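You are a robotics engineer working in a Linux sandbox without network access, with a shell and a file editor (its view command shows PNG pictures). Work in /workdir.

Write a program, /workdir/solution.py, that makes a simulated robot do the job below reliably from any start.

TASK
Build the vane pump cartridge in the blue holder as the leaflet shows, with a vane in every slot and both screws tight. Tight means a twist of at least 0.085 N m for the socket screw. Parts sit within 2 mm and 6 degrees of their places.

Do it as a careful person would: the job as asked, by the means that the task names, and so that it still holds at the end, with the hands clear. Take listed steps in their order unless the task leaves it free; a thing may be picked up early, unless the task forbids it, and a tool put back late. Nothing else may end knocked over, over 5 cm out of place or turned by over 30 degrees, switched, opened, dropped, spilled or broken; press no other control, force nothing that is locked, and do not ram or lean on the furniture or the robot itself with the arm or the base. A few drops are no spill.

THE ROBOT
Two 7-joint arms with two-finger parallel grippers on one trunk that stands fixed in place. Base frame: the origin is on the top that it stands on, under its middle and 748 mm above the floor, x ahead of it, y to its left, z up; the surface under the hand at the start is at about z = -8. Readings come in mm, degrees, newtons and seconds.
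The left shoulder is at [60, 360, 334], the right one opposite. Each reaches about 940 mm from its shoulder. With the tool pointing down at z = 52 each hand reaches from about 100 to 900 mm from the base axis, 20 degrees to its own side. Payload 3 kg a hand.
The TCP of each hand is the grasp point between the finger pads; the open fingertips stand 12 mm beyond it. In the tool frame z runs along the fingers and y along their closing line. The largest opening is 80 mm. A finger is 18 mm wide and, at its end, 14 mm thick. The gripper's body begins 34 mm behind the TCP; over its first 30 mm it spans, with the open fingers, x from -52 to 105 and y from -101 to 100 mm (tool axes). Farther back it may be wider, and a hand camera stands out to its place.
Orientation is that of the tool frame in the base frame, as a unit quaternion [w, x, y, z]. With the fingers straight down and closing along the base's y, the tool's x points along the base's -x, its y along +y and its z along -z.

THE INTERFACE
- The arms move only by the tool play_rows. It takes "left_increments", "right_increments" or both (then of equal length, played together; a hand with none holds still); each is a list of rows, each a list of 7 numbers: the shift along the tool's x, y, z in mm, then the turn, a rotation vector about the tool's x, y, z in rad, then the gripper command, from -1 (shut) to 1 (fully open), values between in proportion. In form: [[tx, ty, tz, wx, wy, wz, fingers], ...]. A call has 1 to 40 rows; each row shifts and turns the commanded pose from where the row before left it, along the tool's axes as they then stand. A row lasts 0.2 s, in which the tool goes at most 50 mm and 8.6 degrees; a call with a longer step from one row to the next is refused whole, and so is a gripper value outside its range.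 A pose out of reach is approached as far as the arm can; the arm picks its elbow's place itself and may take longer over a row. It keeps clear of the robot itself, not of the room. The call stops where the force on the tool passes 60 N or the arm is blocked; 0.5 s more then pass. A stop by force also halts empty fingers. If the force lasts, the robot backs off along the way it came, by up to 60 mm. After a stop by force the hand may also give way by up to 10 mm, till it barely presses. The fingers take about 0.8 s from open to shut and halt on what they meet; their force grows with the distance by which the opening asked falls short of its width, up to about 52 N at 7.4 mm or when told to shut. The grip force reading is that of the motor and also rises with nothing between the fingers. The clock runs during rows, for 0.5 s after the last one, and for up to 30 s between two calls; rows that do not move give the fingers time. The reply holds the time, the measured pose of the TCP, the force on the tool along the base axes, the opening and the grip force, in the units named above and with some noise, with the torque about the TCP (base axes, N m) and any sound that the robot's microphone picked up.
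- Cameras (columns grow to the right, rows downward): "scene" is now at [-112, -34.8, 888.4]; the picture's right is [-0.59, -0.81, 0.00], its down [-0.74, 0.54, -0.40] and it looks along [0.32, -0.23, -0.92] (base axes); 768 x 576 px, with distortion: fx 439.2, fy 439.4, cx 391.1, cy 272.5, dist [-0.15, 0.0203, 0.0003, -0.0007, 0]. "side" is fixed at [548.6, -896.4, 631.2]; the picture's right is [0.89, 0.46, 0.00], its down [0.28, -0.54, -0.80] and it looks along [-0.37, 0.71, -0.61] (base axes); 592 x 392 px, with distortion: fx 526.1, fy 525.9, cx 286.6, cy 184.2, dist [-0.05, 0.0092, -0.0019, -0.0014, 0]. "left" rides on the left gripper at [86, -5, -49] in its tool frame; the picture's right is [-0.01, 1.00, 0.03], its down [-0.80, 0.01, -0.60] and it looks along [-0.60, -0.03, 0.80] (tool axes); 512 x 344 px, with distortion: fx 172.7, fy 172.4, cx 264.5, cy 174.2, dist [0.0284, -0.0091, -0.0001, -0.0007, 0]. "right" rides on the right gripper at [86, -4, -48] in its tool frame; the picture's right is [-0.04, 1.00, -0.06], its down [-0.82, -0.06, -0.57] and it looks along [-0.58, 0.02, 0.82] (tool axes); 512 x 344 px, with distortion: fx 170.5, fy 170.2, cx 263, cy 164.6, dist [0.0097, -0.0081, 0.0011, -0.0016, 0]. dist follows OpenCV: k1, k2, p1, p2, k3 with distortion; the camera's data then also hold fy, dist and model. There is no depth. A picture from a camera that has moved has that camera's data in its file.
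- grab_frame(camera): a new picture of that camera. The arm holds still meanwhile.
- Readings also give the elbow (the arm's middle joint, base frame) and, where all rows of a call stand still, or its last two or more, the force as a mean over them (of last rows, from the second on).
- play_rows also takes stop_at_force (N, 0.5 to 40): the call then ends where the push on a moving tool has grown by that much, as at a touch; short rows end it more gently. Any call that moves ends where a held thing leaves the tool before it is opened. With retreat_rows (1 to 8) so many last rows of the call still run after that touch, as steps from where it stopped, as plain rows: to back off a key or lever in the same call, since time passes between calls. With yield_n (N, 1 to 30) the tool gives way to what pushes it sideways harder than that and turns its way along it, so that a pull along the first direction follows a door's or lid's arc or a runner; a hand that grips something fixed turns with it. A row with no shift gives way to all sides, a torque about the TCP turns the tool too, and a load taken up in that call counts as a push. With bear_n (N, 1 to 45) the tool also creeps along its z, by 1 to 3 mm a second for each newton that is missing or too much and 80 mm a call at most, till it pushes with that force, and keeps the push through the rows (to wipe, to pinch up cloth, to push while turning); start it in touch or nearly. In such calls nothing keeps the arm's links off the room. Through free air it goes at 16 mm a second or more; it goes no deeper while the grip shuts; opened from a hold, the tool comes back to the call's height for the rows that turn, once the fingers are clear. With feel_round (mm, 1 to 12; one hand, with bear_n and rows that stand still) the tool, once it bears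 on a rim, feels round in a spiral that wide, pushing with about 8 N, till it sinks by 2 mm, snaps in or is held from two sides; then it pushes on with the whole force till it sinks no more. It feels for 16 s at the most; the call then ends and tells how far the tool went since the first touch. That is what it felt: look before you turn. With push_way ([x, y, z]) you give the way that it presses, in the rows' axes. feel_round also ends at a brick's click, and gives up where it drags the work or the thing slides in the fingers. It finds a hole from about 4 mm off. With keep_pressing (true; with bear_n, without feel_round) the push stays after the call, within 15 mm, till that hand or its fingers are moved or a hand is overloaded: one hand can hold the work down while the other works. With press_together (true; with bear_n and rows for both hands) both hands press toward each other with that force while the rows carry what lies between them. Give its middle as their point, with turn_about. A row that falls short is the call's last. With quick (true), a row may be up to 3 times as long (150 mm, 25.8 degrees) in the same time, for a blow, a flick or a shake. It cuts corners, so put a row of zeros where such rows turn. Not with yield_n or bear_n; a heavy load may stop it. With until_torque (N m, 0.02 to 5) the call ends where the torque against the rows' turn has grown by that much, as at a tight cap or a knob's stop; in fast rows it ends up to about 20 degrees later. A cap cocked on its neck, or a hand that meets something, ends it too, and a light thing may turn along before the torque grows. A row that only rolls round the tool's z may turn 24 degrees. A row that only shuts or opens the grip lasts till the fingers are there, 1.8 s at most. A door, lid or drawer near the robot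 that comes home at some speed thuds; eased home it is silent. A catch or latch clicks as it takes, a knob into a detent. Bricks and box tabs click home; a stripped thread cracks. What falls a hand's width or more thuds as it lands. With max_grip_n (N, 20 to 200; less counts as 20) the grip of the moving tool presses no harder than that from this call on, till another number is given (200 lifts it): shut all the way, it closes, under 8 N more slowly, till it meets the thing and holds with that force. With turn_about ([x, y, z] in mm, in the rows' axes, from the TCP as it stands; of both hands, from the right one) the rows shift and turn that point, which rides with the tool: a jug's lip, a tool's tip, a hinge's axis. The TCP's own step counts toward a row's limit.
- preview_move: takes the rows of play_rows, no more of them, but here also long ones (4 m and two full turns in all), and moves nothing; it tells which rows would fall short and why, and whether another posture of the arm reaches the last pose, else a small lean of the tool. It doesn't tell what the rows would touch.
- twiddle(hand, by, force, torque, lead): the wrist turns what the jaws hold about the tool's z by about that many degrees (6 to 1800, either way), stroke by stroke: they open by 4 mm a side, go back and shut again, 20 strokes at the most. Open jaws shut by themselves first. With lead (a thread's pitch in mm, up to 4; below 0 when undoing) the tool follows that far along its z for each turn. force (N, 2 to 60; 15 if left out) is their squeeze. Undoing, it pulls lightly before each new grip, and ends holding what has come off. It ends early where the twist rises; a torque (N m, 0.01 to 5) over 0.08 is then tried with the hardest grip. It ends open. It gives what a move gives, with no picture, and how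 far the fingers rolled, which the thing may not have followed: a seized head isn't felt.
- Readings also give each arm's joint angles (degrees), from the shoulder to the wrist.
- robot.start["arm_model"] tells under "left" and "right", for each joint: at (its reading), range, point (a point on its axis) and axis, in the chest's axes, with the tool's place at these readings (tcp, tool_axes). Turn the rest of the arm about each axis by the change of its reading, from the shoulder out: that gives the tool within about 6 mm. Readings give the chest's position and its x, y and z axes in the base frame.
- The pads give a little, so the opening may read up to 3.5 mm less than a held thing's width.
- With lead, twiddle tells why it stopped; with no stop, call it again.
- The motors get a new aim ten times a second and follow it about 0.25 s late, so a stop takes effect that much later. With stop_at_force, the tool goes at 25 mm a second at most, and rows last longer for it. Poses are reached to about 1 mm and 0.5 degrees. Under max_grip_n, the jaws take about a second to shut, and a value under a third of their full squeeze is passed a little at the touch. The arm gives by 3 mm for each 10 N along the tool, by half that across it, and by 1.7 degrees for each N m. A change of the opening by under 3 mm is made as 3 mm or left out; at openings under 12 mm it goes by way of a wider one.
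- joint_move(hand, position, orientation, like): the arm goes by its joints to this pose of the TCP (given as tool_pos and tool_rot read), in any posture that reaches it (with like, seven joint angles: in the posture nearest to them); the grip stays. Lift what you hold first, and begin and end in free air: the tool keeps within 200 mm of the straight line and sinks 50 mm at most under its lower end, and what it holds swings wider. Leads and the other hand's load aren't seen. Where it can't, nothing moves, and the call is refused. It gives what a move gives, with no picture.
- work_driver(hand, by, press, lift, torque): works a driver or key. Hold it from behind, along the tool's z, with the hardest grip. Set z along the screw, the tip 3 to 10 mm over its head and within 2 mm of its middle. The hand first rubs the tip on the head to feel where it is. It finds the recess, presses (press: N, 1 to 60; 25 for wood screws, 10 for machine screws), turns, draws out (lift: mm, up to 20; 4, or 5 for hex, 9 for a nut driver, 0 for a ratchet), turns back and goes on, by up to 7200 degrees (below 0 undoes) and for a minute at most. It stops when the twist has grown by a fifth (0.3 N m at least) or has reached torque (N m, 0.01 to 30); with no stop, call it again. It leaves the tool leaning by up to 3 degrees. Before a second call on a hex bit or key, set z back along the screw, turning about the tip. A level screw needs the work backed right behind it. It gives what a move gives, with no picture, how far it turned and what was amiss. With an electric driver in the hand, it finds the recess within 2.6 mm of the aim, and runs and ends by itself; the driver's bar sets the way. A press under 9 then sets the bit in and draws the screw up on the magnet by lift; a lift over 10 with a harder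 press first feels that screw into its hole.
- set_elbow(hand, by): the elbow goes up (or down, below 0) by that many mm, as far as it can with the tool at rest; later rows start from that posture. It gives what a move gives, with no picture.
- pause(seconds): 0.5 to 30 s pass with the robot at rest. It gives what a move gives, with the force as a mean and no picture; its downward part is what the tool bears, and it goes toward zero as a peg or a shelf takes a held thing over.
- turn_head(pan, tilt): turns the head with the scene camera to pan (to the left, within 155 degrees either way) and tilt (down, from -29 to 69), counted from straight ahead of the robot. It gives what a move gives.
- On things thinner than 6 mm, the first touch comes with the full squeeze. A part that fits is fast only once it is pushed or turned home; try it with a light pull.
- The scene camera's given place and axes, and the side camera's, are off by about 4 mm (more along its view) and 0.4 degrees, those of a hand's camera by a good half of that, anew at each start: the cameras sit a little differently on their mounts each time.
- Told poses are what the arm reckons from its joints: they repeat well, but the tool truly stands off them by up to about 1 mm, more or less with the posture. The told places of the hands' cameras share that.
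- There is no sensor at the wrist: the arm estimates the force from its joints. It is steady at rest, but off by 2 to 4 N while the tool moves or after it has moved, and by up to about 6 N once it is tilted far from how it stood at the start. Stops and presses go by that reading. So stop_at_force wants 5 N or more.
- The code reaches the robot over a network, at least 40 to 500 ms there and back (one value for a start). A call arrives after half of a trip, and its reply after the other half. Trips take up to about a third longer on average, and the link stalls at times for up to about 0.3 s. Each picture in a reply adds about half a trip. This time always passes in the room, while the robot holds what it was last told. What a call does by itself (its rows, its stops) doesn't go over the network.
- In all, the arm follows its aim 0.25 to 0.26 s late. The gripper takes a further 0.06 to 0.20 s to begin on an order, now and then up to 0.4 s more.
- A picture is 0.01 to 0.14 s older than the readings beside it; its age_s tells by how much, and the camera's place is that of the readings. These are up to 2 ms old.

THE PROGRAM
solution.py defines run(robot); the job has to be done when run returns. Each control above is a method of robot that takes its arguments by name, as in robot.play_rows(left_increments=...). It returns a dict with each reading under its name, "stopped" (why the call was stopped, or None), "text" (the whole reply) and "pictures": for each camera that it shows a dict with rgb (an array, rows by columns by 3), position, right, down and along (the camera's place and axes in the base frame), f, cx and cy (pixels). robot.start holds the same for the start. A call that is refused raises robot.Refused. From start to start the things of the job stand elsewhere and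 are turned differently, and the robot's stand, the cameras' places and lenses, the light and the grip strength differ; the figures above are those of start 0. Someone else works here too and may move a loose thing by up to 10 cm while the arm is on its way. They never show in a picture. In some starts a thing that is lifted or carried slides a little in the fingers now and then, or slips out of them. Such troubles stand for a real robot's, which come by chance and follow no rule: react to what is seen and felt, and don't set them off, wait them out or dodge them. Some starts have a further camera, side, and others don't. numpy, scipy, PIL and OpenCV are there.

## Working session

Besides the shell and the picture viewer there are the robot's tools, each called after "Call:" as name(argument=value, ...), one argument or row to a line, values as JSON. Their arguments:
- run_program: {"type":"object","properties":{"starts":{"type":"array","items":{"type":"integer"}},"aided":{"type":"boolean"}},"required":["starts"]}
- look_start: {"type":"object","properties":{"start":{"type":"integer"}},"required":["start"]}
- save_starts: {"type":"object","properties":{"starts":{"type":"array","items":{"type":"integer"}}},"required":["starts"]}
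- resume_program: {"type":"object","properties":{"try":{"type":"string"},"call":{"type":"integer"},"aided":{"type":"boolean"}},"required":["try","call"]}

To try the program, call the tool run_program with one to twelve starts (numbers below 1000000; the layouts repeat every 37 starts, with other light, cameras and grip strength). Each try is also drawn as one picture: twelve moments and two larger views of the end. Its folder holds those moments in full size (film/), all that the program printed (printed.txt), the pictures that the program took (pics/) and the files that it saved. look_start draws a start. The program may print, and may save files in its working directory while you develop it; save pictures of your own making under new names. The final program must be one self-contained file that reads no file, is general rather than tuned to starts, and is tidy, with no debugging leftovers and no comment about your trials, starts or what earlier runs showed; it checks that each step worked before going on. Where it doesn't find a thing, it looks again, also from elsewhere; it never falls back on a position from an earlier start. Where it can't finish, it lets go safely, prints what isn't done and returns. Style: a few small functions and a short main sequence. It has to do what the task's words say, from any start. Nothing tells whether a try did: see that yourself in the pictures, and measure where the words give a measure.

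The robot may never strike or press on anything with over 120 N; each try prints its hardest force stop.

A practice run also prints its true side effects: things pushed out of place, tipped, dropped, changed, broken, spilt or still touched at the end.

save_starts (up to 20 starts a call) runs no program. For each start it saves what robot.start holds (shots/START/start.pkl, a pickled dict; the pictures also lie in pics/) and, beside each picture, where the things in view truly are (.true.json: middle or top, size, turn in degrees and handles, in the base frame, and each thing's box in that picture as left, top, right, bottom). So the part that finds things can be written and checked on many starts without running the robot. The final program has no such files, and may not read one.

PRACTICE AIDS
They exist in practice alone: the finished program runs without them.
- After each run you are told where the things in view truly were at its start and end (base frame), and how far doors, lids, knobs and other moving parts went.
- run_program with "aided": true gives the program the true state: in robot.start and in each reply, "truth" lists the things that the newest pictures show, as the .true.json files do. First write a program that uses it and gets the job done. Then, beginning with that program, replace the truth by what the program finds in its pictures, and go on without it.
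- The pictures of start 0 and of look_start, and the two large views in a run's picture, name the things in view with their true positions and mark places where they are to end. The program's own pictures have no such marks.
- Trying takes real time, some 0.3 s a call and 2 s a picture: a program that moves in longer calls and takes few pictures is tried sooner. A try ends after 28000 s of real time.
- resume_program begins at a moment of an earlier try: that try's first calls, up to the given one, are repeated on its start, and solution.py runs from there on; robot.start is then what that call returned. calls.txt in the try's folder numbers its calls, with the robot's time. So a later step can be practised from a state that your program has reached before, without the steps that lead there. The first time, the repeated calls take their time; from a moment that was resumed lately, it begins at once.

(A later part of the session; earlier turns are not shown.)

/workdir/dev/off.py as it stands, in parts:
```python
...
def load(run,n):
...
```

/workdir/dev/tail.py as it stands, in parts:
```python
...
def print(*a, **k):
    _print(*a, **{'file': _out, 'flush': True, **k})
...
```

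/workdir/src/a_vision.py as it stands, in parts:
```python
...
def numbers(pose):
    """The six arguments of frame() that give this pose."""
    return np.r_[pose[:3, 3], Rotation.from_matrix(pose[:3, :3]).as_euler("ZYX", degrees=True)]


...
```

```bash
cd /workdir && sed -n 331,640p src/e_job.py
```

```text
def place(bench, thing, target):
    """Puts a part that is held into its place, and sees that it is there. On the bare table it may tip or roll."""
    arm, grip = thing.parent, inverse(thing.seat)
    bench.engage(arm, arm.flipped)
    seat = best_seat(bench, thing, target)
    if seat is None:
        raise Trouble(f"the {thing.kind} cannot be put down")
    if target.parent:
        aim(bench, arm, over_seat(target, seat, grip), target.parent)
        in_hand(bench, thing)  # DEV
    home, over = seat_pose(target, seat) @ grip, over_seat(target, seat, grip)
    bench.travel(arm, over, over_seat(target, seat, grip, -1))
    try:
        if not insert(arm, home, target):
            if thing.kind == "port plate" and abs(rise(arm.pose, home) - target.heights[2]) < 3:
                target.parent.seat = target.parent.seat @ frame(yaw=180)  # it rests on the pin: the notch is opposite
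            arm.move(over, step=12)
            thing.misfits += 1
            thing.square = thing.misfits % 2 > 0
            raise Trouble(f"the {thing.kind} does not go into its place")
    except Slipped:
        if rise(arm.pose, home) > target.heights[1] + 3:
            raise
        arm.release()
    thing.parent, thing.seat, thing.square, thing.lost_at = target.parent, seat, True, None
    arm.move(over if target.parent else arm.pose @ frame(z=40), step=20)
    if not target.parent:
        thing.lose()
    elif not seated(bench, arm, thing):
        thing.lose()
        raise Trouble(f"the {thing.kind} is not in its place")


def insert(arm, home, target):
    """Lowers the load into its seat and lets go. Tells whether it went in; if not, it is still held."""
    if not target.parent:
        arm.touch(raised(home, -3))
    elif target.parent.kind == "rotor":
        return drop_in(arm, home, target.heights)
    elif not lower(arm, home, target.heights):
        return False
    elif (arm.load.kind, target.parent.kind) == PRESS_FIT and not press_home(arm, home):
        return False
    arm.release()
    return True


def drop_in(arm, home, heights):
    """Starts a vane in its slot, shifting it about under a light push where it catches, and lets it drop."""
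    vane, (_, rim, started), way = arm.load, heights, np.linspace(0, 1, 36) ** 0.5
    shifts = iter(np.diff(polar(2.5 * way, 1080 * way), axis=0))
    hover(arm, raised(home, rim + 2))
    arm.touch(raised(home, started - 2))
    for _ in way[1:]:
        if rise(arm.pose, home) < started:
            print(' down', _, numbers(inverse(home) @ arm.pose)[:4])  # DEV
            arm.release()
            with suppress(Missing):
                arm.grasp(vane, 3)
            break
        push = arm.force[2]
        arm.move(frame(*next(shifts) if push > 4 else (0, 0), max(0.25 * (push - 9), -2)) @ arm.pose)
    return not arm.load


def seated(bench, arm, thing):
    """Checks a round part by sight and a slender one by touch. A vane is out of reach once it has dropped in."""
    if thing.store:
        return thing.parent.kind == "rotor" or feel_top(arm, thing)
    return refresh(bench.look_at(arm, arm.pose), thing) > 0.4


def press_home(arm, home):
    """Presses ever harder. The arm gives sideways under the load, so each time it is led back over the hole."""
    start = arm.pose
    for force in (12, 19, 26, 33, 40, 45, 45, 45):
        if rise(arm.pose, home) > 0.7:
            back = (start - arm.pose)[:2, 3] + 0.15 * np.array(arm.force[:2])
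            arm.move(*[frame(*back) @ arm.pose] * 6, bear_n=force)
            print(' press', force, numbers(inverse(home) @ arm.pose)[:4], arm.force)  # DEV
    return rise(arm.pose, home) < 8


def feel_top(arm, thing):
    """Feels with the shut fingers whether a part stands in its seat. A dowel that stands proud is pushed on."""
    over, top = arm.pose, at_height(arm.pose, thing.points[:, 2].max() + 12)
    press_fit = (thing.kind, thing.parent.kind) == PRESS_FIT
    arm.set_fingers(0)
    if arm.width > 1:
        thing.seat = raised(thing.seat, rise(over, thing.pose) - HANDLING[thing.kind].height)
        arm.grasp(thing, arm.width)
        raise Trouble(f"the {thing.kind} has clung to the fingers")
    arm.move(raised(top, 18))
    there = arm.touch(raised(top, -6))
    print(' top', rise(arm.pose, top))  # DEV
    if press_fit:
        press_home(arm, raised(top, 0.5))
    proud = rise(arm.pose, top)
    arm.move(raised(over, 20))
    if press_fit and proud > 3:
        thing.seat = raised(thing.seat, proud)
        raise Trouble("a dowel does not go all the way in")
    return there and proud > -8


# ---------------------------------------------------------------- the job

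def regroup(bench, troubles):
    """Backs off after trouble and, if something was not where it was thought to be, finds out what has moved."""
    for arm in (bench.left, bench.right):
        if not arm.parked and arm.pose[2, 3] < bench.table + 70:
            arm.move(arm.pose @ frame(z=36), step=12)
    misses = sum(isinstance(trouble, Missing) for trouble in troubles)
    searching = any(thing.lost_at for thing in bench.things.values())
    if isinstance(troubles[-1], Missing) and misses > 2 * searching:
        bench.dead_ends.clear()
        survey(bench, [name for name in ON_TABLE[1:] if not bench.things[name].parent and not bench.things[name].lost_at],
               misses > 1 and not searching)


def persist(bench, step, *arguments):
    """Does a step, and after trouble tries again."""
    troubles = []
    while len(troubles) < 10 and all(list(map(str, troubles)).count(str(last)) < 4 for last in troubles[-1:]):
        try:
            if troubles:
                regroup(bench, troubles)
            return step(bench, *arguments)
        except (Trouble, bench.robot.Refused) as trouble:
            print(f"trouble: {trouble}")
            troubles.append(trouble)
            mark_state(bench, None)  # DEV
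    raise Trouble(troubles[-1])


def get_ready(bench):
    """Finds all things, and how the hands' cameras sit."""
    find_everything(bench)
    for arm in (bench.left, bench.right):
        persist(bench, calibrate, arm)
    bench.first_poses = {name: (thing.kind, thing.pose) for name, thing in bench.things.items()}


def install(bench, thing, target):
    if thing.lost_at:
        find_fallen(bench, thing, target)
    if thing.parent is not target.parent or all(distance(thing.seat, seat) > 3 for seat in target.seats):
        take(bench, thing, target)
        place(bench, thing, target)
        mark_state(bench, thing)  # DEV


def roomy_place(bench, vanes, target):
    """A near place to which the vane block can slide, by its last vane, so that the first or all are within reach."""
    def cost(vane, hinge, play=0):
        return planner.transfer(hinge @ frame(yaw=play) @ inverse(handle.seat) @ vane.seat, target).cost

    block, handle = vanes[0].parent, vanes[-1]
    planner, body = Planner(bench, handle, block, *vanes), np.array([[[-70, -33, -10, 70, 33, 40]]])
    others = planner.points[planner.points[:, 2] < bench.table + 32]
    least = min(clearance(block.pose, body, others) - 1, 10)
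    slides = [(0, 0, 0), *product(range(20, 161, 20), range(0, 360, 20), (0, -20, 20, -40, 40, -60, 60))]
    best = Move(np.inf, seat=block.pose)
    for way, heading, turn in sorted(slides, key=lambda slide: slide[0] + abs(slide[2])):
        hinges = [frame(*polar(share * way, heading)) @ handle.pose @ frame(yaw=share * turn)
                  for share in (0.25, 0.5, 0.75, 1)]
        *poses, goal = hinges @ inverse(handle.seat)
        effort = (way > 0) * 2 + (way + abs(turn)) / 30
        if effort < best.cost - 3 and all(clearance(pose, body, others) > least for pose in (goal, *poses)):
            first = np.mean([min(40, cost(vanes[0], hinges[-1], play)) for play in (-7, 0, 7)])
            total = effort + max([first] + [min(18, cost(vane, hinges[-1])) for vane in vanes if first < 18])
            if total < best.cost and planner.transfer(handle.pose, slid(handle, goal)).cost < np.inf:
                best = Move(total, seat=goal)
    print('roomy', numbers(inverse(block.pose) @ best.seat)[:4].round(), round(best.cost))  # DEV
    return best.seat


def slid(vane, goal):
    return Target(Thing("vane block", goal), [vane.seat], (30, 14))


def slide_block(bench, vane, goal):
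    """Slides the vane block over the table, by one of its vanes."""
    block, seat = vane.parent, vane.seat
    if not fetch(bench, vane, slid(vane, goal), lift=False):
        raise Missing("no hand can slide the vane block")
    arm, hitch = vane.parent, vane.seat @ inverse(seat)
    ends = [arm.pose, at_height(goal @ inverse(hitch), arm.pose[2, 3])]
    with suppress(Slipped):
        arm.move(*arm.path([arm.bearing(pose, arm.flipped) for pose in ends]), stop_at_force=15)
    block.seat = at_height(upright(arm.pose @ hitch), bench.table)
    vane.parent, vane.seat, vane.lost_at = block, seat, None
    arm.release()
    arm.move(raised(arm.pose, 32), step=12)


def fill_slot(bench, vanes, target, start):
    """Puts in the first of these vanes. If need be, their block is slid out first, and back before the last one."""
    vane, handle, block = vanes[0], vanes[-1], bench.things["vane block"]
    if vane.parent is block is handle.parent:
        if vane is handle:
            goal, play = start, 25
        else:
            cramped = Planner(bench, vane).transfer(vane.pose, target).cost > 12
            goal, play = roomy_place(bench, vanes, target) if cramped else block.pose, 5
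        if length(numbers(inverse(block.pose) @ goal) * [1, 1, 0, 1.5, 0, 0]) > play:
            slide_block(bench, handle, goal)
    install(bench, vane, target)


def fill_slots(bench):
    block, slots = bench.things["vane block"], [frame(*polar(14.2, angle), 0, angle) for angle in SLOT_ANGLES]
    target, start = Target(bench.things["rotor"], turns(slots, 180), (48, 24, 21)), block.pose
    vanes = [thing for thing in bench.things.values() if thing.store and thing.store.parent is block]
    vanes = [v for v in vanes if v.parent is not target.parent]; start = bench.first_poses["vane block"][1]  # DEV
    if not vanes: return  # DEV
    handle = min(vanes, key=lambda vane: Planner(bench, vane).transfer(vane.pose, target).cost)
    vanes.sort(key=lambda vane: (vane is handle, -length(vane.pose[:3, 3] - bench.left.shoulder)))
    vanes.sort(key=lambda vane: vane.parent is block)  # DEV
    for done in range(len(vanes)):
        persist(bench, fill_slot, vanes[done:], target, start)


def tighten(bench, screw):
    """Drives a screw home with the key. A key that has tilted in the fingers is put aside and taken anew."""
    key, target = bench.things["key"], Target(screw, turns([frame(z=51)], 15), (26, 13))
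    arm = take(bench, key, target)
    seat = best_seat(bench, key, target)
    aim(bench, arm, over_seat(target, seat, inverse(key.seat)), screw.parent)
    in_hand(bench, key)  # DEV
    head = screw.pose @ seat @ inverse(upright(key.seat))
    bench.travel(arm, raised(head, 26))
    mark_state(bench, screw)  # DEV
    arm.touch(raised(head, -3), 6)
    start = at_height(head, arm.pose[2, 3] + 7)
    arm.move(start)
    arm.settle(start, 0.5, -key.seat[2, 3])
    try:
        drive(arm, key)
    finally:
        arm.move(at_height(arm.pose, head[2, 3] + 26), step=6)
        arm.lift_elbow()
        mark_state(bench, screw)  # DEV


def drive(arm, key):
    """Works the key till the screw has come to a stop and then holds the torque once more."""
    tip, turned, stopped = frame(0, 0, -HANDLING["key"].height, numbers(key.seat)[3]), 0, False
    for _ in range(12):
        reply = arm.note(arm.robot.work_driver(hand=arm.name, by=7200, press=10, lift=5, torque=0.25))
        print(' driven', numbers(arm.pose))  # DEV
        key.seat = inverse(arm.pose) @ upright(arm.pose) @ tip  # the call leaves the key upright, not the hand
        key.square = key.seat[2, 2] > np.cos(np.radians(4))
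        arm.move(upright(arm.pose @ tip) @ inverse(tip))
        if stopped and "twist" in str(reply["stopped"]) and reply["turned"] < 30:
            return
        turned, stopped = turned + reply["turned"], "twist" in str(reply["stopped"])
        if not stopped and (reply["stopped"] or not key.square):
            break
    raise Trouble(f"a screw is not yet tight after {turned:.0f} degrees more")


def put(bench, names, parent, seats, heights):
    for name in names:
        persist(bench, install, bench.things[name], Target(bench.things[parent], seats, heights))


def tighten_screws(bench):
    for name in SCREWS:
        persist(bench, tighten, bench.things[name])


def clear_hands(bench):
    """Puts down whatever is still held, and lifts both hands away from the work."""
    for thing in [arm.load for arm in (bench.left, bench.right) if arm.load]:
        for target in filter(None, (thing.kind in HANDLING and thing.store, free_spots(bench, thing))):
            with suppress(Trouble, bench.robot.Refused):
                if thing.held:
                    place(bench, thing, target)
    for arm in (bench.left, bench.right):
        with suppress(Trouble):
            persist(bench, Bench.put_away, arm)


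DOWELS, SCREWS = ["dowel 1", "dowel 2"], ["screw 2", "screw 1"]
STEPS = [
    ("find the parts", get_ready),
    ("port plate", put, ["port plate"], "holder", [frame(z=12)], (60, 44, 11, 0)),
    ("dowels", put, DOWELS, "port plate", turns([frame(*hole) for hole in DOWEL_HOLES], 15), (62, 14, 12)),
    ("rotor", put, ["rotor"], "holder", turns([frame(z=26)], 90), (48, 30, 0)),
    ("cam ring", put, ["cam ring"], "port plate", turns([frame(z=14)], 180), (48, 32, 0)),
    ("vanes", fill_slots),
    ("pressure plate", put, ["pressure plate"], "cam ring", turns([frame(z=24)], 180), (24, 8, 0)),
    ("screws", put, SCREWS, "pressure plate", turns([frame(*hole, -33) for hole in SCREW_HOLES], 15), (75, 45, 11)),
    ("tighten the screws", tighten_screws),
    ("put the key back", put, ["key"], "pin block", [frame(PIN_SEATS["key"], 0, 5, 90)], (40, 22, 0)),
]


def run(robot):
    bench = Bench(robot)
    for done, (_, step, *arguments) in enumerate(STEPS):
        if skip(bench, done): continue  # DEV
        try:
            step(bench, *arguments)
        except (Trouble, robot.Refused) as trouble:
            print(f"stopped, as {trouble}; not done: {', '.join(name for name, *_ in STEPS[done:])}")
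            break
    clear_hands(bench)
```

```bash
cd /workdir && cat dev/mk.sh dev/tail.py dev/ed.py dev/st.sh dev/o.sh dev/pv.sh dev/sum.sh dev/simall.sh; cat dev/off.py; ls runs | tail -30
```

```text
#!/bin/bash
cd /workdir; cat src/[a-z]_*.py > solution.py; [ "$1" = final ] || cat dev/tail.py $1 >> solution.py; python3 -c "import ast;ast.parse(open('solution.py').read())"; wc -l solution.py


# ================= dev only
import pickle, time, sys, traceback
np.set_printoptions(suppress=True, precision=1, linewidth=200)
_run = run
T0 = time.time(); LIMIT = 6000; FUSE = []; DROPS = {}; RNG = np.random.default_rng(0)
_grasp = Arm.grasp
def _grasp2(self, thing, *a):
    _grasp(self, thing, *a)
    FUSE.clear()
    name = next(k for k, t in _B[0].things.items() if t is thing)
    if name in DROPS and not any(f.name == 'slide_block' for f in traceback.extract_stack()): FUSE.append(DROPS.pop(name))
Arm.grasp = _grasp2
class _R:
    def __init__(s, r):
        s._r = r; s.start = r.start; s.Refused = r.Refused; s.n = 0; s.log = open('log.txt', 'w'); s.truth = None
    def __getattr__(s, k):
        f = getattr(s._r, k)
        def g(**a):
            s.n += 1
            if time.time() - T0 > LIMIT: raise SystemError('dev time limit')
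            key = next((x for x in a if x.endswith('increments')), None); drop = False
            if k == 'play_rows' and FUSE and _B and getattr(_B[0], key.split('_')[0]).load:
                if len(a) > 1: FUSE.clear()
                elif FUSE[0] < len(a[key]):
                    w = getattr(_B[0], key.split('_')[0]).width; i = FUSE.pop(); drop = True
                    a[key] = [row[:6] + [min(1, (w + 14) / 40 - 1) if j >= i else row[6]] for j, row in enumerate((a[key] + [[0] * 7] * 3)[:i + 3])]
                else: FUSE[0] -= len(a[key])
            r = f(**a)
            if drop: r['stopped'] = 'the held thing left the tool (forced)'
            h = 'left' if 'left_increments' in a or a.get('hand') == 'left' else 'right'
            o = {x: (len(y) if x.endswith('increments') else y) for x, y in a.items()}
            extra = {x: y for x, y in r.items() if not x.startswith(('left_', 'right_', 'chest', 'head', 'pictures', 'text', 'clock', 'truth', 'stops so far', 'stopped in', 'left joints', 'right joints')) and y is not None}
            print(s.n, r.get('clock'), k, o, *[r.get(h + x, '') for x in ('_tool_pos', '_force', '_width', '_joint angles')], extra, r['text'][:300] if k == 'preview_move' else '', file=s.log, flush=True)
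            if 'feel_round' in a or k in ('work_driver', 'twiddle'): print('  #%d' % s.n, k, (r['stopped'] or '')[-110:][:60], r.get('turned'))
            for x in r:
                if 'leant' in x or 'passed its limit' in x: print('  #%d HARD' % s.n, x[:50])
            if r.get('heard'): print('  #%d HEARD' % s.n, r['heard'])
            if r.get('truth'): s.truth = r['truth']
            s.last = r
            return r
        return g
_look = Arm.look
def _look2(self):
    v = _look(self)
    r = self.robot
    pickle.dump(dict(r.last, camera=v.camera, hand=self.pose, width=self.width, things={k: t.pose for k, t in _B[0].things.items()}), open('v%04d.pkl' % r.n, 'wb'))
    print('#%d' % r.n, end='')
    return v
Arm.look = _look2
_B = []
_init = Bench.__init__
def _init2(self, robot):
    if STATE:
        self.robot = robot
        for n in ('left', 'right'):
            a = Arm.__new__(Arm); a.robot = robot; a.name = n; setattr(self, n, a)
    else:
        _init(self, robot)
    _B.append(self)
Bench.__init__ = _init2
def run(robot):
    t = time.process_time()
    r = _R(robot)
    try:
        _run(r)
    except Exception:
        print("EXC", " < ".join(f.name + ":%d" % f.lineno for f in traceback.extract_tb(sys.exc_info()[2])[::-1]), repr(sys.exc_info()[1]))
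    print('calls', r.n, 'cpu', round(time.process_time() - t))

STATE = None
def mark_state(b, thing):
    r = b.robot
    names = {id(t): k for k, t in [*b.things.items(), ('left', b.left), ('right', b.right)]}
    arms = {a.name: {k: names.get(id(v)) if k == 'load' else v for k, v in vars(a).items() if k != 'robot'} for a in (b.left, b.right)}
    pickle.dump(dict(arms=arms, bench={k: {x: y for x, y in vars(v).items() if x != 'mask'} if k == 'first_view' else v for k, v in vars(b).items() if k not in ('robot', 'left', 'right', 'things', 'dead_ends')},
                     things={k: dict({x: y for x, y in vars(t).items() if x != 'store'}, parent=names.get(id(t.parent))) for k, t in b.things.items()}), open('s%04d.pkl' % r.n, 'wb'))
    if r.truth and thing:
        c = thing.pose[:3, 3]; key = thing.kind.split()[0]
        t = min([t for t in r.truth if key in t['name']] or [None], key=lambda t: t and length(t['centre'][:2] - c[:2]))
        if t: print(' TRUE', r.n, np.array(t['centre'][:2]) - c[:2], round(t['foot_top_z'][0] - c[2], 1), t['tilt'])
def skip(b, i):
    if i == 0: return restore(b)
    if i < getattr(b, 'stage', 0): return True
    b.stage = i; mark_state(b, None)
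def restore(b):
    if not STATE: return False
    d = pickle.loads(STATE)
    vars(b).update(d['bench'], dead_ends=[], first_view=View.__new__(View)); vars(b.first_view).update(d['bench']['first_view'])
    b.things = {k: Thing(t['kind'], t['seat']) for k, t in d['things'].items()}
    stock(b.things)
    for a in (b.left, b.right): vars(a).update(d['arms'][a.name]); a.load = b.things.get(a.load)
    for k, t in d['things'].items(): vars(b.things[k]).update(t, parent=dict(b.things, left=b.left, right=b.right).get(t['parent']))
    for t in b.things.values():
        if vars(t).pop('fallen', 0): t.lose()
    b.bases = [ARM_BASE + a.shoulder * [1, 1, 0] for a in (b.left, b.right)]
    b.robot.n = STATE_N
    return True
_print = print
_out = open('out.txt', 'w')
def print(*a, **k):
    _print(*a, **{'file': _out, 'flush': True, **k})
def in_hand(b, thing):
    r = b.robot
    if r.truth:
        c = carry(thing.pose, [0, 0, SHAPES[thing.kind][:, 2].max() / 2]); key = thing.kind.split()[0]
        t = min([t for t in r.truth if key in t['name']] or [None], key=lambda t: t and length(t['centre'] - c))
        if t: print(' INHAND', (np.array(t['centre']) - c) @ thing.parent.pose[:3, :3], t['tilt'])
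def fallen(b, thing):
    r = b.robot
    c = carry(thing.pose, [0, 0, thing.shape[:, 2].max() / 2]); key = (FALLS[thing.kind].part if thing.kind in FALLS else thing.kind).split()[0]
    t = min([t for t in r.truth or [] if key in t['name']] or [None], key=lambda t: t and length(t['centre'] - c))
    print('FALLEN', thing.kind, r.n, (numbers(thing.pose)[:4] - [0, 0, b.table, 0]).round(), 'sq' if thing.square else numbers(thing.lean)[4:].round(), *(('err', (t['centre'] - c).round(), t['tilt']) if t else ()))
def edit(p,*pairs):
    p='/workdir/'+p;s=open(p).read()
    for a,b in pairs:
        if isinstance(a,tuple):
            i=s.index(a[0]);j=s.index(a[1],i) if a[1] else len(s);s=s[:i]+b+s[j:]
        else:
            assert a in s,a
            s=s.replace(a,b)
    open(p,'w').write(s)
#!/bin/bash
# st.sh RUN N : embed saved state for resuming
cd /workdir; python3 -c "
import glob
f=glob.glob('runs/$1*/s%04d.pkl'%$2)[0]
open('solution.py','a').write('\nSTATE=%r\nSTATE_N=$2\n'%open(f,'rb').read())"
#!/bin/bash
# o.sh RUN fromline toline [regex] [width]
grep -n -E "${4:-.}" /workdir/runs/$1/out.txt | awk -F: -v a=$2 -v b=$3 '$1>=a && $1<=b' | sed -E "s/ +/ /g;s/([0-9]\.[0-9][0-9])[0-9]+/\1/g;s/\. / /g;s/\.\]/]/g;s/\[ /[/g;s/[',]//g" | cut -c1-${5:-130}
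#!/bin/bash
# pv.sh RUNDIR from to [n]: compact log with preview reasons
/workdir/dev/lg.sh $1 $2 $3 j 600 | sed -E 's/None preview_move//;s/\{(left|right) hand would fall short: "?row ([0-9]+)[0-9, ]* \(row [0-9]+: ([^;]*); short by ([0-9]+)[^}]*\}.*/X row \2 \3 \4mm/;s/the arm would meet the //;s/ \(1 is at the shoulder\)//;s/\{(left|right) hand out of reach.*/OOR/;s/([0-9])\.[0-9]+/\1/g;s/,//g;s/None grab_frame/look/;s/\{taken: \}//;s/\{\} *$//;s/orientation: \[[^]]*\]//' | cut -c1-${5:-170} | head -${4:-30}
#!/bin/bash
for d in /workdir/runs/$1*; do echo "== ${d##*/} $(tail -1 $d/out.txt)"; grep -E "${2:-trouble|EXC|HARD|FALLEN|HEARD|not done|roomy \[[^]]*[1-9]}" $d/out.txt | sed -E 's/ +/ /g;s/([0-9]\.[0-9])[0-9]+/\1/g;s/trouble: //' | cut -c1-${3:-160} | uniq -c | sed -E 's/^ *1 //;s/^ *([0-9]+) /\1x /' | head -${4:-14}; done
#!/bin/bash
cd /workdir/dev
OMP_NUM_THREADS=1 timeout 560 python3 sim.py $(seq 0 18) | cut -c1-170 > /tmp/sim_a.txt &
OMP_NUM_THREADS=1 timeout 560 python3 sim.py $(seq 19 36) | cut -c1-170 > /tmp/sim_b.txt; wait; cat /tmp/sim_a.txt /tmp/sim_b.txt | grep -E "${1:-.}" | head -${2:-12}
# offline: load src + a saved state
import glob,pickle,sys,json,time
exec(''.join(open(f).read() for f in sorted(glob.glob('/workdir/src/[a-z]_*.py'))))
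np.set_printoptions(suppress=True,precision=1,linewidth=170)
class Mock:
    Refused=RuntimeError
    def __init__(s,n): s.start=pickle.load(open(f'/workdir/shots/{n%37}/start.pkl','rb'))
def load(run,n):
    f=glob.glob(f'/workdir/runs/{run}*/s{n:04d}.pkl')[0]
    b=Bench(Mock(int(f.split('start')[1].split('/')[0])));d=pickle.load(open(f,'rb'))
    vars(b).update(d['bench'],first_view=View.__new__(View));vars(b.first_view).update(d['bench'].get('first_view',{}))
    for a in (b.left,b.right): vars(a).update(d['arms'][a.name])
    b.things={k:Thing(t['kind'],t['seat']) for k,t in d['things'].items()}
    stock(b.things)
    for k,t in d['things'].items(): vars(b.things[k]).update(t,parent=dict(b.things,left=b.left,right=b.right).get(t['parent']))
    for t in b.things.values():
        if vars(t).pop('fallen', 0): t.lose()
    for a in (b.left,b.right): a.load=b.things.get(a.load)
    return b
TN={'port plate':'notched port plate','pressure plate':'hubbed pressure plate','cam ring':'cam ring','rotor':'slotted rotor'}
def layout(n):
    b=Bench(Mock(n));lf,found=pickle.load(open(f'/workdir/shots/{n}/coarse.pkl','rb'));T=json.load(open(f'/workdir/shots/{n}/all.json'))
    b.table=z=[t for t in T if t['name']=='cam ring'][0]['foot_top_z'][0]
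    if lf:
        leaflet,width=lf;b.leaflet_foot=leaflet;b.leaflet = carry(leaflet, [width * ([u, 0, 0] + v * LEAFLET_UP) for u in np.linspace(-0.52, 0.52, 22) for v in np.linspace(0, 1.03, 16)])
    th=b.things
    for k,P in found.items(): th[k]=Thing(k,at_height(P,z))
    for k,v in TN.items():
        t=[t for t in T if t['name']==v][0];th[k].seat=frame(*t['centre'][:2],z,t['yaw'])
    V=[t for t in T if t['name']=='vane']
    if len(V)==8: th['vane block'].seat=frame(*np.mean([t['centre'][:2] for t in V],0),z,V[0]['yaw']-90)
    D=np.mean([t['centre'][:2] for t in T if t['name']=='dowel pin'],0);S=np.mean([t['centre'][:2] for t in T if t['name']=='socket screw'],0)
    u=unit(S-D)
    if (th['pin block'].seat[:2,0]@u)<0: th['pin block'].seat=th['pin block'].seat@frame(yaw=180)
    stock(th)
    return b
def LV(f):
    r=pickle.load(open(f,'rb'));p=list(r['pictures'].values())[0];v=View(p);v.rgb=p['rgb'];v.r=r;v.camera=r['camera'];v.hand=r['hand'];v.width=r['width'];return v
045_start70
046_start54
046_start67
047_start40
047_start50
047_start55
048_start100
048_start102
048_start104
048_start107
048_start74
048_start78
048_start83
048_start86
048_start89
048_start90
048_start91
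048_start96
049_start102
049_start104
049_start108
049_start74
049_start75
049_start81
049_start83
049_start86
049_start95
049_start96
049_start97
049_start99
```

```bash
cd /workdir && dev/o.sh 049_start108 1 40 . 150; dev/lg.sh 049_start108 70 100 2>/dev/null | cut -c1-190 | head -40; cat dev/lg.sh
```

```text
1:survey {holde: (0.47 332 -190 -39) vane : (0.71 414 -346 -68) pin b: (0.77 532 -246 -6) port : (0.48 248 -254 179) press: (0.59 250 -254 0) cam r: (
2:survey {holde: (0.47 332 -190 -39) vane : (0.71 414 -346 -68) pin b: (0.77 532 -246 -6) port : (0.48 248 -254 179) press: (0.59 250 -254 0) cam r: (
3:survey {holde: (0.47 332 -190 -39) vane : (0.71 414 -346 -68) pin b: (0.77 532 -246 -6) port : (0.48 248 -254 179) press: (0.59 250 -254 0) cam r: (
4:#13survey {holde: (0.47 332 -190 -39) vane : (0.71 414 -346 -68) pin b: (0.77 532 -246 -6) port : (0.63 266 -404 19) press: (0.59 250 -254 0) cam r:
5:#22#26#30calib left 0.0 [322.5 -198 -2.8 -39.7] [-1.8 -0.4 -2.5 -0.2 0.3 0.3] 0.67
6:#38#42#46calib right 0.0 [322.6 -196.8 -3.9 -39.9] [0.1 0.1 0.3 -0.1 0.4 0.1] 0.65
7:plan port plate 20.0 (right True [0.0 0.0 150.0 0.0])
8:#53 locate port plate 0.81 0.79 moved [8.1 6 0 0.1]
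9: bore 0.86 0.29
10:plan port plate 15.7 (left False [0.0 0.0 -75.0 0.0])
11:#65 locate port plate 0.81 0.85 moved [2.1 -2.5 0 0.6]
12: bore 0.91 0.17
13: held 59.7 [-0.3 -0.1 0.2 0.1]
14:#75 mark holder 0.65 [0.6 -1.2 0.2]
15: INHAND [-2 -0.8 0.2] 0
16: down 44 [0.1 0.7 12.6 -0.2]
17: down 11 [1.6 0.3 8.1 -0.3]
18: down 11 [1.5 -0.2 8.6 0.1]
19:trouble: the port plate does not go into its place
20: leads (374 -73 0.51) (340 -73 0.42) (262 -369 0.36) (12 31 0.19) (388 -347 0.14)
21:#103#106#109#113 spot (1.59 port plate 371 -74 2 -40 0 1) (1.25 upturned port plate 371 -74 2 140 0 -1) (0.22 upturned port plate 343 -81 2 -115 0 
22: trust 1.99
23:FALLEN port plate 113 [371 -74 0 -40] sq err [-0 -0 1] 0
24:plan port plate 6.2 (left False [0.0 0.0 30.0 0.0])
25:#116 locate port plate 0.82 0.8 moved [1 0.7 0 0.1]
26: bore 0.88 0.28
27: held 59.1 [-0.1 -0 0.3 0.2]
28:#125 mark holder 0.68 [0.7 -0.7 0 ]
29: INHAND [-0.4 -0.4 1 ] 0
30: down 44 [0.4 0 12.7 -0.2]
31: #136 play_rows 6 (left hand): it sank and bears again or is held from two None
32: down 11 [0.7 0.8 7.3 2.1]
33: down 11 [0.8 1 7.3 2.1]
34:#142 mark port plate 0.51 [2 2.1 2.5]
35: TRUE 142 [2.8 0.4] 1.9 9
36:plan dowel 1.6 (left False [0.0 0.0 105.0 0.0])
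37:#145 locate pin block 0.46 0.81 moved [-3 1.2 0 0 ]
38: held 4.0 [-0.4 0.2 0 0 ]
39:#155 mark holder 0.59 [-0.1 0.1 -0 ]
40: mark port plate 0.55 [-1.3 -0.5 -0.2]
70 154.4 {left: 3} [264.8, -403.9, 15.3] [-0.8, -1.2, 0.4] 59.7 {} 
71 155.8 {left: 3} [264.2, -404.0, 46.4] [-0.9, -1.2, -3.8] 59.7 {} 
72 None preview_move {left: 33} ok
73 163.3 {left: 33} [303.9, -238.8, 86.7] [0.5, -0.3, -3.4] 59.4 {} 
74 164.3 set_elbow {hand: left, by: 200} [304.0, -238.8, 87.0] [-0.1, -1.3, -3.5] 59.4 {left hand out of reach, approached as far as the arm can: row 1} 
75 None grab_frame {camera: left} {taken: } 
76 None preview_move {left: 4} ok
77 165.7 {left: 3} [321.7, -198.0, 87.3] [-1.1, -0.9, -3.5] 59.4 {} 
78 167.2 {left: 5, saf: 8} [323.4, -197.1, 73.3] [-0.9, 0.0, -2.4] 59.4 {} 
79 168.0 {left: 1} [322.5, -197.6, 73.6] [0.1, 0.2, -2.3] 59.4 {} 
80 168.8 {left: 1} [321.8, -198.3, 73.6] [0.5, 0.1, -2.7] 59.4 {} 
81 169.6 {left: 1} [322.6, -197.6, 72.1] [0.4, 0.0, -2.4] 59.4 {} 
82 170.3 {left: 1} [321.3, -198.0, 73.7] [0.9, 0.1, -2.7] 59.4 {} 
83 171.1 {left: 1} [322.4, -197.5, 74.0] [0.7, -0.3, -2.7] 59.4 {} 
84 174.1 {left: 12, saf: 8} [322.8, -198.1, 39.9] [-0.8, -0.5, -2.5] 59.4 {} 
85 174.9 {left: 1} [322.3, -198.0, 40.4] [-0.3, -3.0, -2.6] 59.4 {} 
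86 176.5 {left: 6, saf: 8} [321.8, -199.3, 35.4] [0.4, -5.5, -2.8] 59.1 {stopped: "stopped in row 5 (left hand): FORCE
87 177.8 {left: 4, saf: 14} [321.4, -199.0, 35.9] [-0.6, -5.5, -2.1] 59.1 {stopped: "stopped in row 4 (left hand): FORCE
88 179.4 {left: 5} [323.0, -196.2, 86.6] [-0.2, -0.4, -3.7] 59.1 {} 
89 None preview_move {left: 9} ok
90 182.3 {left: 8} [370.7, -74.5, 40.6] [-0.6, -0.7, -2.3] 59.1 {} 
91 185.2 {left: 10, saf: 8} [371.0, -74.6, 16.3] [0.0, 0.0, -2.1] 59.1 {stopped: "stopped in row 10 (left hand): FORCE
92 186.6 {left: 3} [370.0, -75.2, 16.2] [0.2, 0.2, 0.8] 71.3 {} 
93 187.8 {left: 3} [370.0, -74.5, 56.3] [-1.0, -0.3, -0.5] 71.3 {} 
94 None preview_move {left: 28} ok
95 194.1 {left: 28} [250.1, 88.8, 399.5] [0.2, -0.7, -0.4] 71.3 {} 
96 195.5 set_elbow {hand: left, by: 200} [250.5, 88.6, 400.2] [0.5, 0.8, -0.5] 71.3 {left hand out of reach, approached as far as the arm can: row 1} 
97 198.4 {left: 12} [328.5, 329.8, 620.0] [-1.0, -1.3, 0.0] 71.3 {} 
98 199.9 turn_head {pan: 0, tilt: 69} [330.0, -330.9, 619.6] [-1.7, -0.7, 1.4] 71.9 {} 
99 None grab_frame {camera: scene} {taken: } 
100 204.2 {left: 11} [251.2, 90.7, 398.7] [-1.0, -1.1, 1.2] 71.3 {} 
#!/bin/bash
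# lg.sh RUNDIR from to : short call log
awk -v a=$2 -v b=$3 '$1>=a && $1<=b' /workdir/runs/$1*/log.txt | sed -E "s/play_rows //;s/_increments//;s/'//g;s/stopped: stopped in row [0-9]+ \([a-z]+ hand\): //;s/the force on the tool changed by as much.*/FORCE/;s/stop_at_force/saf/;s/; the commanded.*//;s/ +/ /g;s/\{every row.*/ok/" | { [ "$4" = j ] && cat || sed -E 's/\[([-0-9.]+, ){6}[-0-9.]+\] //'; } | cut -c1-${5:-210}
```

```bash
cd /workdir && cat > dev/t2.py <<'E'
import glob,re,collections
import numpy as np
D=collections.defaultdict(list)
for f in sorted(glob.glob('runs/0[34]*/out.txt')):
    kind=None;L=open(f).read().split('\n');seq=[]
    for l in L:
        m=re.match(r'plan (.*?) (inf|[0-9.]+) ',l)
        if m: kind=m.group(1)
        m=re.match(r' down (\d+) \[(.*)\]',l)
        if m and kind!='vane':
            seq.append((int(m.group(1)),float(m.group(2).split()[2])))
        elif seq and not l.startswith('  #'):
            D[kind].append((seq,f[5:-8],l[:40]));seq=[]
for k,v in D.items():
    last=np.array([s[-1][1] for s,_,_ in v])
    print(k,len(v),np.percentile(last,[0,50,90,95,100]).round(1))
    med=np.median(last)
    for s,f,l in v:
        if s[-1][1]>med+3.2: print('   ',f,s,l)
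E
python3 dev/t2.py | cut -c1-170 | head -70
```

```text
None 9 [ 0.1 11.8 11.9 11.9 11.9]
port plate 56 [-0.4  0.   0.4  1.   8.6]
    049_start108 [(44, 12.6), (11, 8.1), (11, 8.6)] trouble: the port plate does not go into
    049_start108 [(44, 12.7), (11, 7.3), (11, 7.3)] #142 mark port plate 0.51 [2.  2.1 2.5]
dowel 94 [-0.9 11.8 12.3 12.5 21.2]
    049_start108 [(14, 22.8), (14, 16.8)] trouble: the dowel does not go into its 
    049_start108 [(14, 16.4), (14, 16.0)] trouble: the dowel does not go into its 
    049_start108 [(22, 21.1), (22, 21.2)] trouble: the dowel does not go into its 
rotor 52 [-0.4  0.   4.9 15.6 28.2]
    038_start32 [(30, 28.4), (30, 27.7)] trying again: the rotor does not go into
    042_start12 [(30, 3.5), (30, 3.5)] #211 mark rotor 0.83 [ 0.2 -0.2  1.4]
    043_start12 [(30, 5.5), (30, 5.7)] trouble: the rotor does not go into its 
    043_start12 [(30, 5.1), (30, 5.1)] trouble: the rotor does not go into its 
    048_start90 [(30, 28.3), (30, 28.2)] trouble: the rotor does not go into its 
    049_start83 [(30, 28.2), (30, 28.1)] trouble: the rotor does not go into its 
    049_start99 [(30, 5.3), (30, 5.2)] #150 mark rotor 0.74 [-0.   0.1  1.3]
cam ring 44 [-0.5  0.1  0.6  2.3 23. ]
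    037_start13 [(32, 23.2), (32, 23.0)] #230 free z [-0.4 -0.2 -0.1 -0.3]
    039_start5 [(32, 12.4), (32, 8.0)] #647 mark cam ring 0.29 [ 0.2  0.6 -0.6]
pressure plate 29 [-0.5  0.1  0.2  0.3  0.5]
screw 45 [-0.1  9.9 10.4 10.5 11. ]
key 29 [-1.4  0.   3.   3.6 20.4]
    045_start54 [(22, 20.4), (22, 20.4)] calls 684 cpu 41
    046_start54 [(22, 20.0), (22, 3.8)]  top 1.6584989475576464
lying dowel 10 [ 0.7 10.6 12.3 12.5 12.8]
flat vane 12 [18.6 19.2 19.4 19.5 19.6]
vane on edge 3 [19.1 19.2 19.3 19.3 19.3]
lying screw 4 [0.6 9.  9.2 9.2 9.2]
lying key 4 [-0.2  0.4  1.   1.1  1.2]
upturned cam ring 1 [1.5 1.5 1.5 1.5 1.5]
upturned port plate 2 [0.2 0.4 0.6 0.7 0.7]
```

```bash
cd /workdir && grep -n -E "survey|vane block|trouble|roomy" runs/049_start96/out.txt | sed -E "s/ +/ /g;s/([0-9]\.[0-9][0-9])[0-9]+/\1/g;s/\. / /g;s/[',]//g" | cut -c1-170 | head -70
```

```text
1:survey {holde: (0.55 232 -194 -85) vane : (0.35 256 -456 -81) pin b: (0.51 398 -400 -114) port : (0.76 162 -30 -70) press: (0.61 302 -32 14) cam r: (0.6 350 -166 74) ro
2:survey {holde: (0.55 232 -194 -85) vane : (0.35 256 -456 -81) pin b: (0.51 398 -400 -114) port : (0.76 162 -30 -70) press: (0.61 302 -32 14) cam r: (0.6 350 -166 74) ro
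3:survey {holde: (0.55 232 -194 -85) vane : (0.39 256 -456 -81) pin b: (0.53 398 -400 -114) port : (0.76 162 -30 -70) press: (0.61 302 -32 14) cam r: (0.6 350 -166 74) ro
4:#18survey {holde: (0.55 232 -194 -85) vane : (0.56 250 -448 -79) pin b: (0.53 398 -400 -114) port : (0.76 162 -30 -70) press: (0.61 302 -32 14) cam r: (0.6 350 -166 74)
11:trouble: the port plate slipped out of the fingers
23:trouble: the upturned port plate slipped out of the fingers
34:trouble: the upturned port plate slipped out of the fingers
101:roomy [103 -21 0 -20.] 20
103:#399 locate vane block 0.63 0.73 moved [ 8.1 3.4 0 -1.3]
105:#402 locate vane block 0.61 0.7 moved [-0.1 -0.2 0 0 ]
108:#414 locate vane block 0.67 0.76 moved [-1.6 5.1 0 5.8]
110:#417 locate vane block 0.65 0.77 moved [-0 -0 0 0.]
117:roomy [19 5 0 0.] 14
119:#438 locate vane block 0.61 0.69 moved [ 0.7 0.5 0 -0 ]
122:#450 locate vane block 0.67 0.59 moved [-0.3 -0 0 0.5]
129:roomy [ 0 0 0 -0.] 12
131:#471 locate vane block 0.71 0.67 moved [ 0.2 0.3 0 -0.1]
138:roomy [0 0 0 0.] 12
140:#491 locate vane block 0.75 0.66 moved [-0 0.2 0 0.1]
147:roomy [ 0 -0 0 0.] 12
149:#513 locate vane block 0.75 0.67 moved [1 0.3 0 0.3]
156:roomy [ 0 0 0 -0.] 12
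158:trouble: the right hand was stopped on its way to [ 191 -547 59.]
159:survey {vane : (0.25 -118 -116 -83) pin b: (0.57 396 -398 -111) press: (0.62 298 -26 14)}
160:survey {vane : (0.25 -62 -358 -85) pin b: (0.57 396 -398 -111) press: (0.62 298 -26 14)}
161:survey {vane : (0.26 -22 -360 1) pin b: (0.57 396 -398 -111) press: (0.62 298 -26 14)}
162:#553survey {vane : (0.27 480 42 48) pin b: (0.57 396 -398 -111) press: (0.62 298 -26 14)}
163:#556survey {vane : (0.34 258 -498 86) pin b: (0.57 396 -398 -111) press: (0.62 298 -26 14)}
164:#560survey {vane : (0.34 258 -498 86) pin b: (0.57 396 -398 -111) press: (0.62 298 -26 14)}
165:#563survey {vane : (0.34 258 -498 86) pin b: (0.57 396 -398 -111) press: (0.62 298 -26 14)}
166:roomy [0 0 0 0.] 13
168:#570 locate vane block 0.27 0.24 moved [-16.2 0.7 0 0.5]
169:#573 locate vane block 0.28 0.24 moved [2.3 0.3 0 0.4]
170:trouble: the vane block is not where it was
171:survey {vane : (0.25 -24 -360 3) pin b: (0.57 396 -398 -111) press: (0.61 298 -26 14)}
172:survey {vane : (0.25 -24 -360 3) pin b: (0.57 396 -398 -111) press: (0.61 298 -26 14)}
173:survey {vane : (0.26 -22 -360 1) pin b: (0.57 396 -398 -111) press: (0.61 298 -26 14)}
174:#591survey {vane : (0.27 480 42 48) pin b: (0.57 396 -398 -111) press: (0.61 298 -26 14)}
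175:#594survey {vane : (0.33 258 -498 86) pin b: (0.57 396 -398 -111) press: (0.61 298 -26 14)}
176:#598survey {vane : (0.33 258 -498 86) pin b: (0.57 396 -398 -111) press: (0.61 298 -26 14)}
177:#601survey {vane : (0.33 258 -498 86) pin b: (0.57 396 -398 -111) press: (0.72 298 -28 14)}
178:roomy [0 0 0 0.] 13
180:#608 locate vane block 0.27 0.24 moved [-16.2 0.5 0 0.6]
181:#611 locate vane block 0.29 0.26 moved [2.3 0.4 0 0.4]
182:trouble: the vane block is not where it was
183:survey {vane : (0.26 -24 -360 3) pin b: (0.57 396 -398 -111) press: (0.6 298 -26 14)}
184:survey {vane : (0.26 -24 -360 3) pin b: (0.57 396 -398 -111) press: (0.6 298 -26 14)}
185:survey {vane : (0.26 -24 -360 3) pin b: (0.57 396 -398 -111) press: (0.63 300 -26 14)}
186:#629survey {vane : (0.27 478 40 48) pin b: (0.57 396 -398 -111) press: (0.63 300 -26 14)}
187:#633survey {vane : (0.33 258 -498 86) pin b: (0.57 396 -398 -111) press: (0.63 300 -26 14)}
188:#637survey {vane : (0.33 258 -498 86) pin b: (0.57 396 -398 -111) press: (0.63 300 -26 14)}
189:#640survey {vane : (0.33 258 -498 86) pin b: (0.57 396 -398 -111) press: (0.73 298 -28 14)}
190:roomy [0 0 0 0.] 13
192:#648 locate vane block 0.27 0.25 moved [2.2 0.6 0 0.6]
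193:#651 locate vane block 0.28 0.26 moved [2.3 0.6 0 0.5]
194:trouble: the vane block is not where it was
195:survey {vane : (0.26 -24 -360 3) pin b: (0.57 396 -398 -111) press: (0.59 298 -26 14)}
196:survey {vane : (0.26 -24 -360 3) pin b: (0.57 396 -398 -111) press: (0.59 298 -26 14)}
197:survey {vane : (0.26 -22 -360 3) pin b: (0.57 396 -398 -111) press: (0.62 300 -26 14)}
198:#669survey {vane : (0.27 482 44 48) pin b: (0.57 396 -398 -111) press: (0.62 300 -26 14)}
199:#672survey {vane : (0.33 258 -498 86) pin b: (0.57 396 -398 -111) press: (0.62 300 -26 14)}
200:#676survey {vane : (0.33 258 -498 86) pin b: (0.57 396 -398 -111) press: (0.62 300 -26 14)}
201:#679survey {vane : (0.33 258 -498 86) pin b: (0.57 396 -398 -111) press: (0.72 298 -28 14)}
202:roomy [0 0 0 0.] 13
204:#686 locate vane block 0.27 0.26 moved [2.1 0.7 0 0.5]
205:#689 locate vane block 0.28 0.25 moved [2.3 0.5 0 0.5]
206:trouble: the vane block is not where it was
207:stopped as the vane block is not where it was; not done: vanes pressure plate screws tighten the screws put the key back
```

```bash
cd /workdir && dev/lg.sh 049_start96 528 548 j 260 | sed -E 's/([0-9])\.[0-9]+/\1/g' | head -24; ls runs/049_start96/s0[45]*.pkl; cat > dev/t2.py <<'E'
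exec(open('/workdir/dev/off.py').read())
import re
for n in sorted(int(re.findall(r's(\d+)\.pkl',f)[0]) for f in glob.glob('/workdir/runs/049_start96/s0[45]*.pkl')):
    b=load('049_start96',n);print(n,numbers(b.things['vane block'].pose))
E
python3 dev/t2.py
```

```text
528 980 {right: 1} [233, -201, 75] [0, 0, 0] 2 [90, 15, -61, 159, -132, -18, -134] {} 
529 981 {right: 3, saf: 8} [233, -202, 68] [0, 1, 4] 2 [86, 16, -57, 159, -129, -17, -137] {stopped: "stopped in row 3 (right hand): FORCE
530 983 {right: 3} [233, -202, 68] [0, 1, 2] 13 [86, 16, -57, 159, -129, -17, -137] {} 
531 985 {right: 3} [233, -202, 68] [0, 1, 1] 0 [86, 16, -57, 159, -129, -17, -137] {} 
532 986 {right: 3} [233, -202, 68] [0, 1, 1] 14 [86, 16, -57, 159, -129, -17, -137] {} 
533 987 {right: 2} [233, -202, 97] [-0, 0, -0] 14 [104, 14, -73, 158, -142, -22, -122] {} 
534 None preview_move {right: 19} ok
535 1003 {right: 19} [191, -546, 73] [-0, 2, 1] 14 [0, 18, -70, 162, -122, -20, -122] {stopped: "stopped in row 19 (right hand): the arm was blocked (arm near the robots body)
536 None preview_move {right: 34} ok
537 1011 {right: 34} [24, -566, 129] [1, -0, -0] 14 [-1, 15, -110, 162, -146, -27, 67] {} 
538 1016 joint_move {hand: right, position: [1, -694, 200], orientation: [6e-17, 0, 0, -5e-18], like: [-100, -20, 0, 165, 0, 40, -90]} [1, -694, 199] [0
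539 None preview_move {right: 28} ok
540 1022 {right: 28} [379, -299, 399] [-0, -0, -0] 14 [-54, -66, 43, 143, 39, 94, -30] {} 
541 1024 set_elbow {hand: right, by: 200} [379, -299, 400] [-0, 0, -0] 14 [-0, -43, 8, 147, 6, 76, 4] {right hand out of reach, approached as far as the arm can: row 1} 
542 1026 {right: 6} [329, -329, 620] [-0, 0, -0] 14 [-1, -42, 3, 113, 2, 109, 2] {} 
543 1028 turn_head {pan: 0, tilt: 69} [329, -329, 620] [-0, 0, -0] 14 [-1, -42, 3, 113, 2, 109, 2] {} 
544 None grab_frame {camera: scene} {taken: } 
545 1033 turn_head {pan: -35, tilt: 69} [329, -329, 620] [-0, 0, -0] 14 [-1, -42, 3, 113, 2, 109, 2] {} 
546 None grab_frame {camera: scene} {taken: } 
547 1038 turn_head {pan: 35, tilt: 69} [329, -329, 620] [-0, 0, -0] 14 [-1, -42, 3, 113, 2, 109, 2] {} 
548 None grab_frame {camera: scene} {taken: } 
runs/049_start96/s0435.pkl
runs/049_start96/s0468.pkl
runs/049_start96/s0488.pkl
runs/049_start96/s0510.pkl
runs/049_start96/s0533.pkl
runs/049_start96/s0535.pkl
runs/049_start96/s0573.pkl
435 [ 250.1 -548.    -1.9  -93.6    0.     0. ]
468 [ 253.3 -566.8   -1.9  -93.1    0.     0. ]
488 [ 253.5 -567.    -1.9  -93.2    0.     0. ]
510 [ 253.8 -567.    -1.9  -93.1    0.     0. ]
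533 [ 254.1 -568.    -1.9  -92.8    0.     0. ]
535 [ 254.1 -568.    -1.9  -92.8    0.     0. ]
573 [ 258.  -498.    -1.9   86.6    0.     0. ]
```

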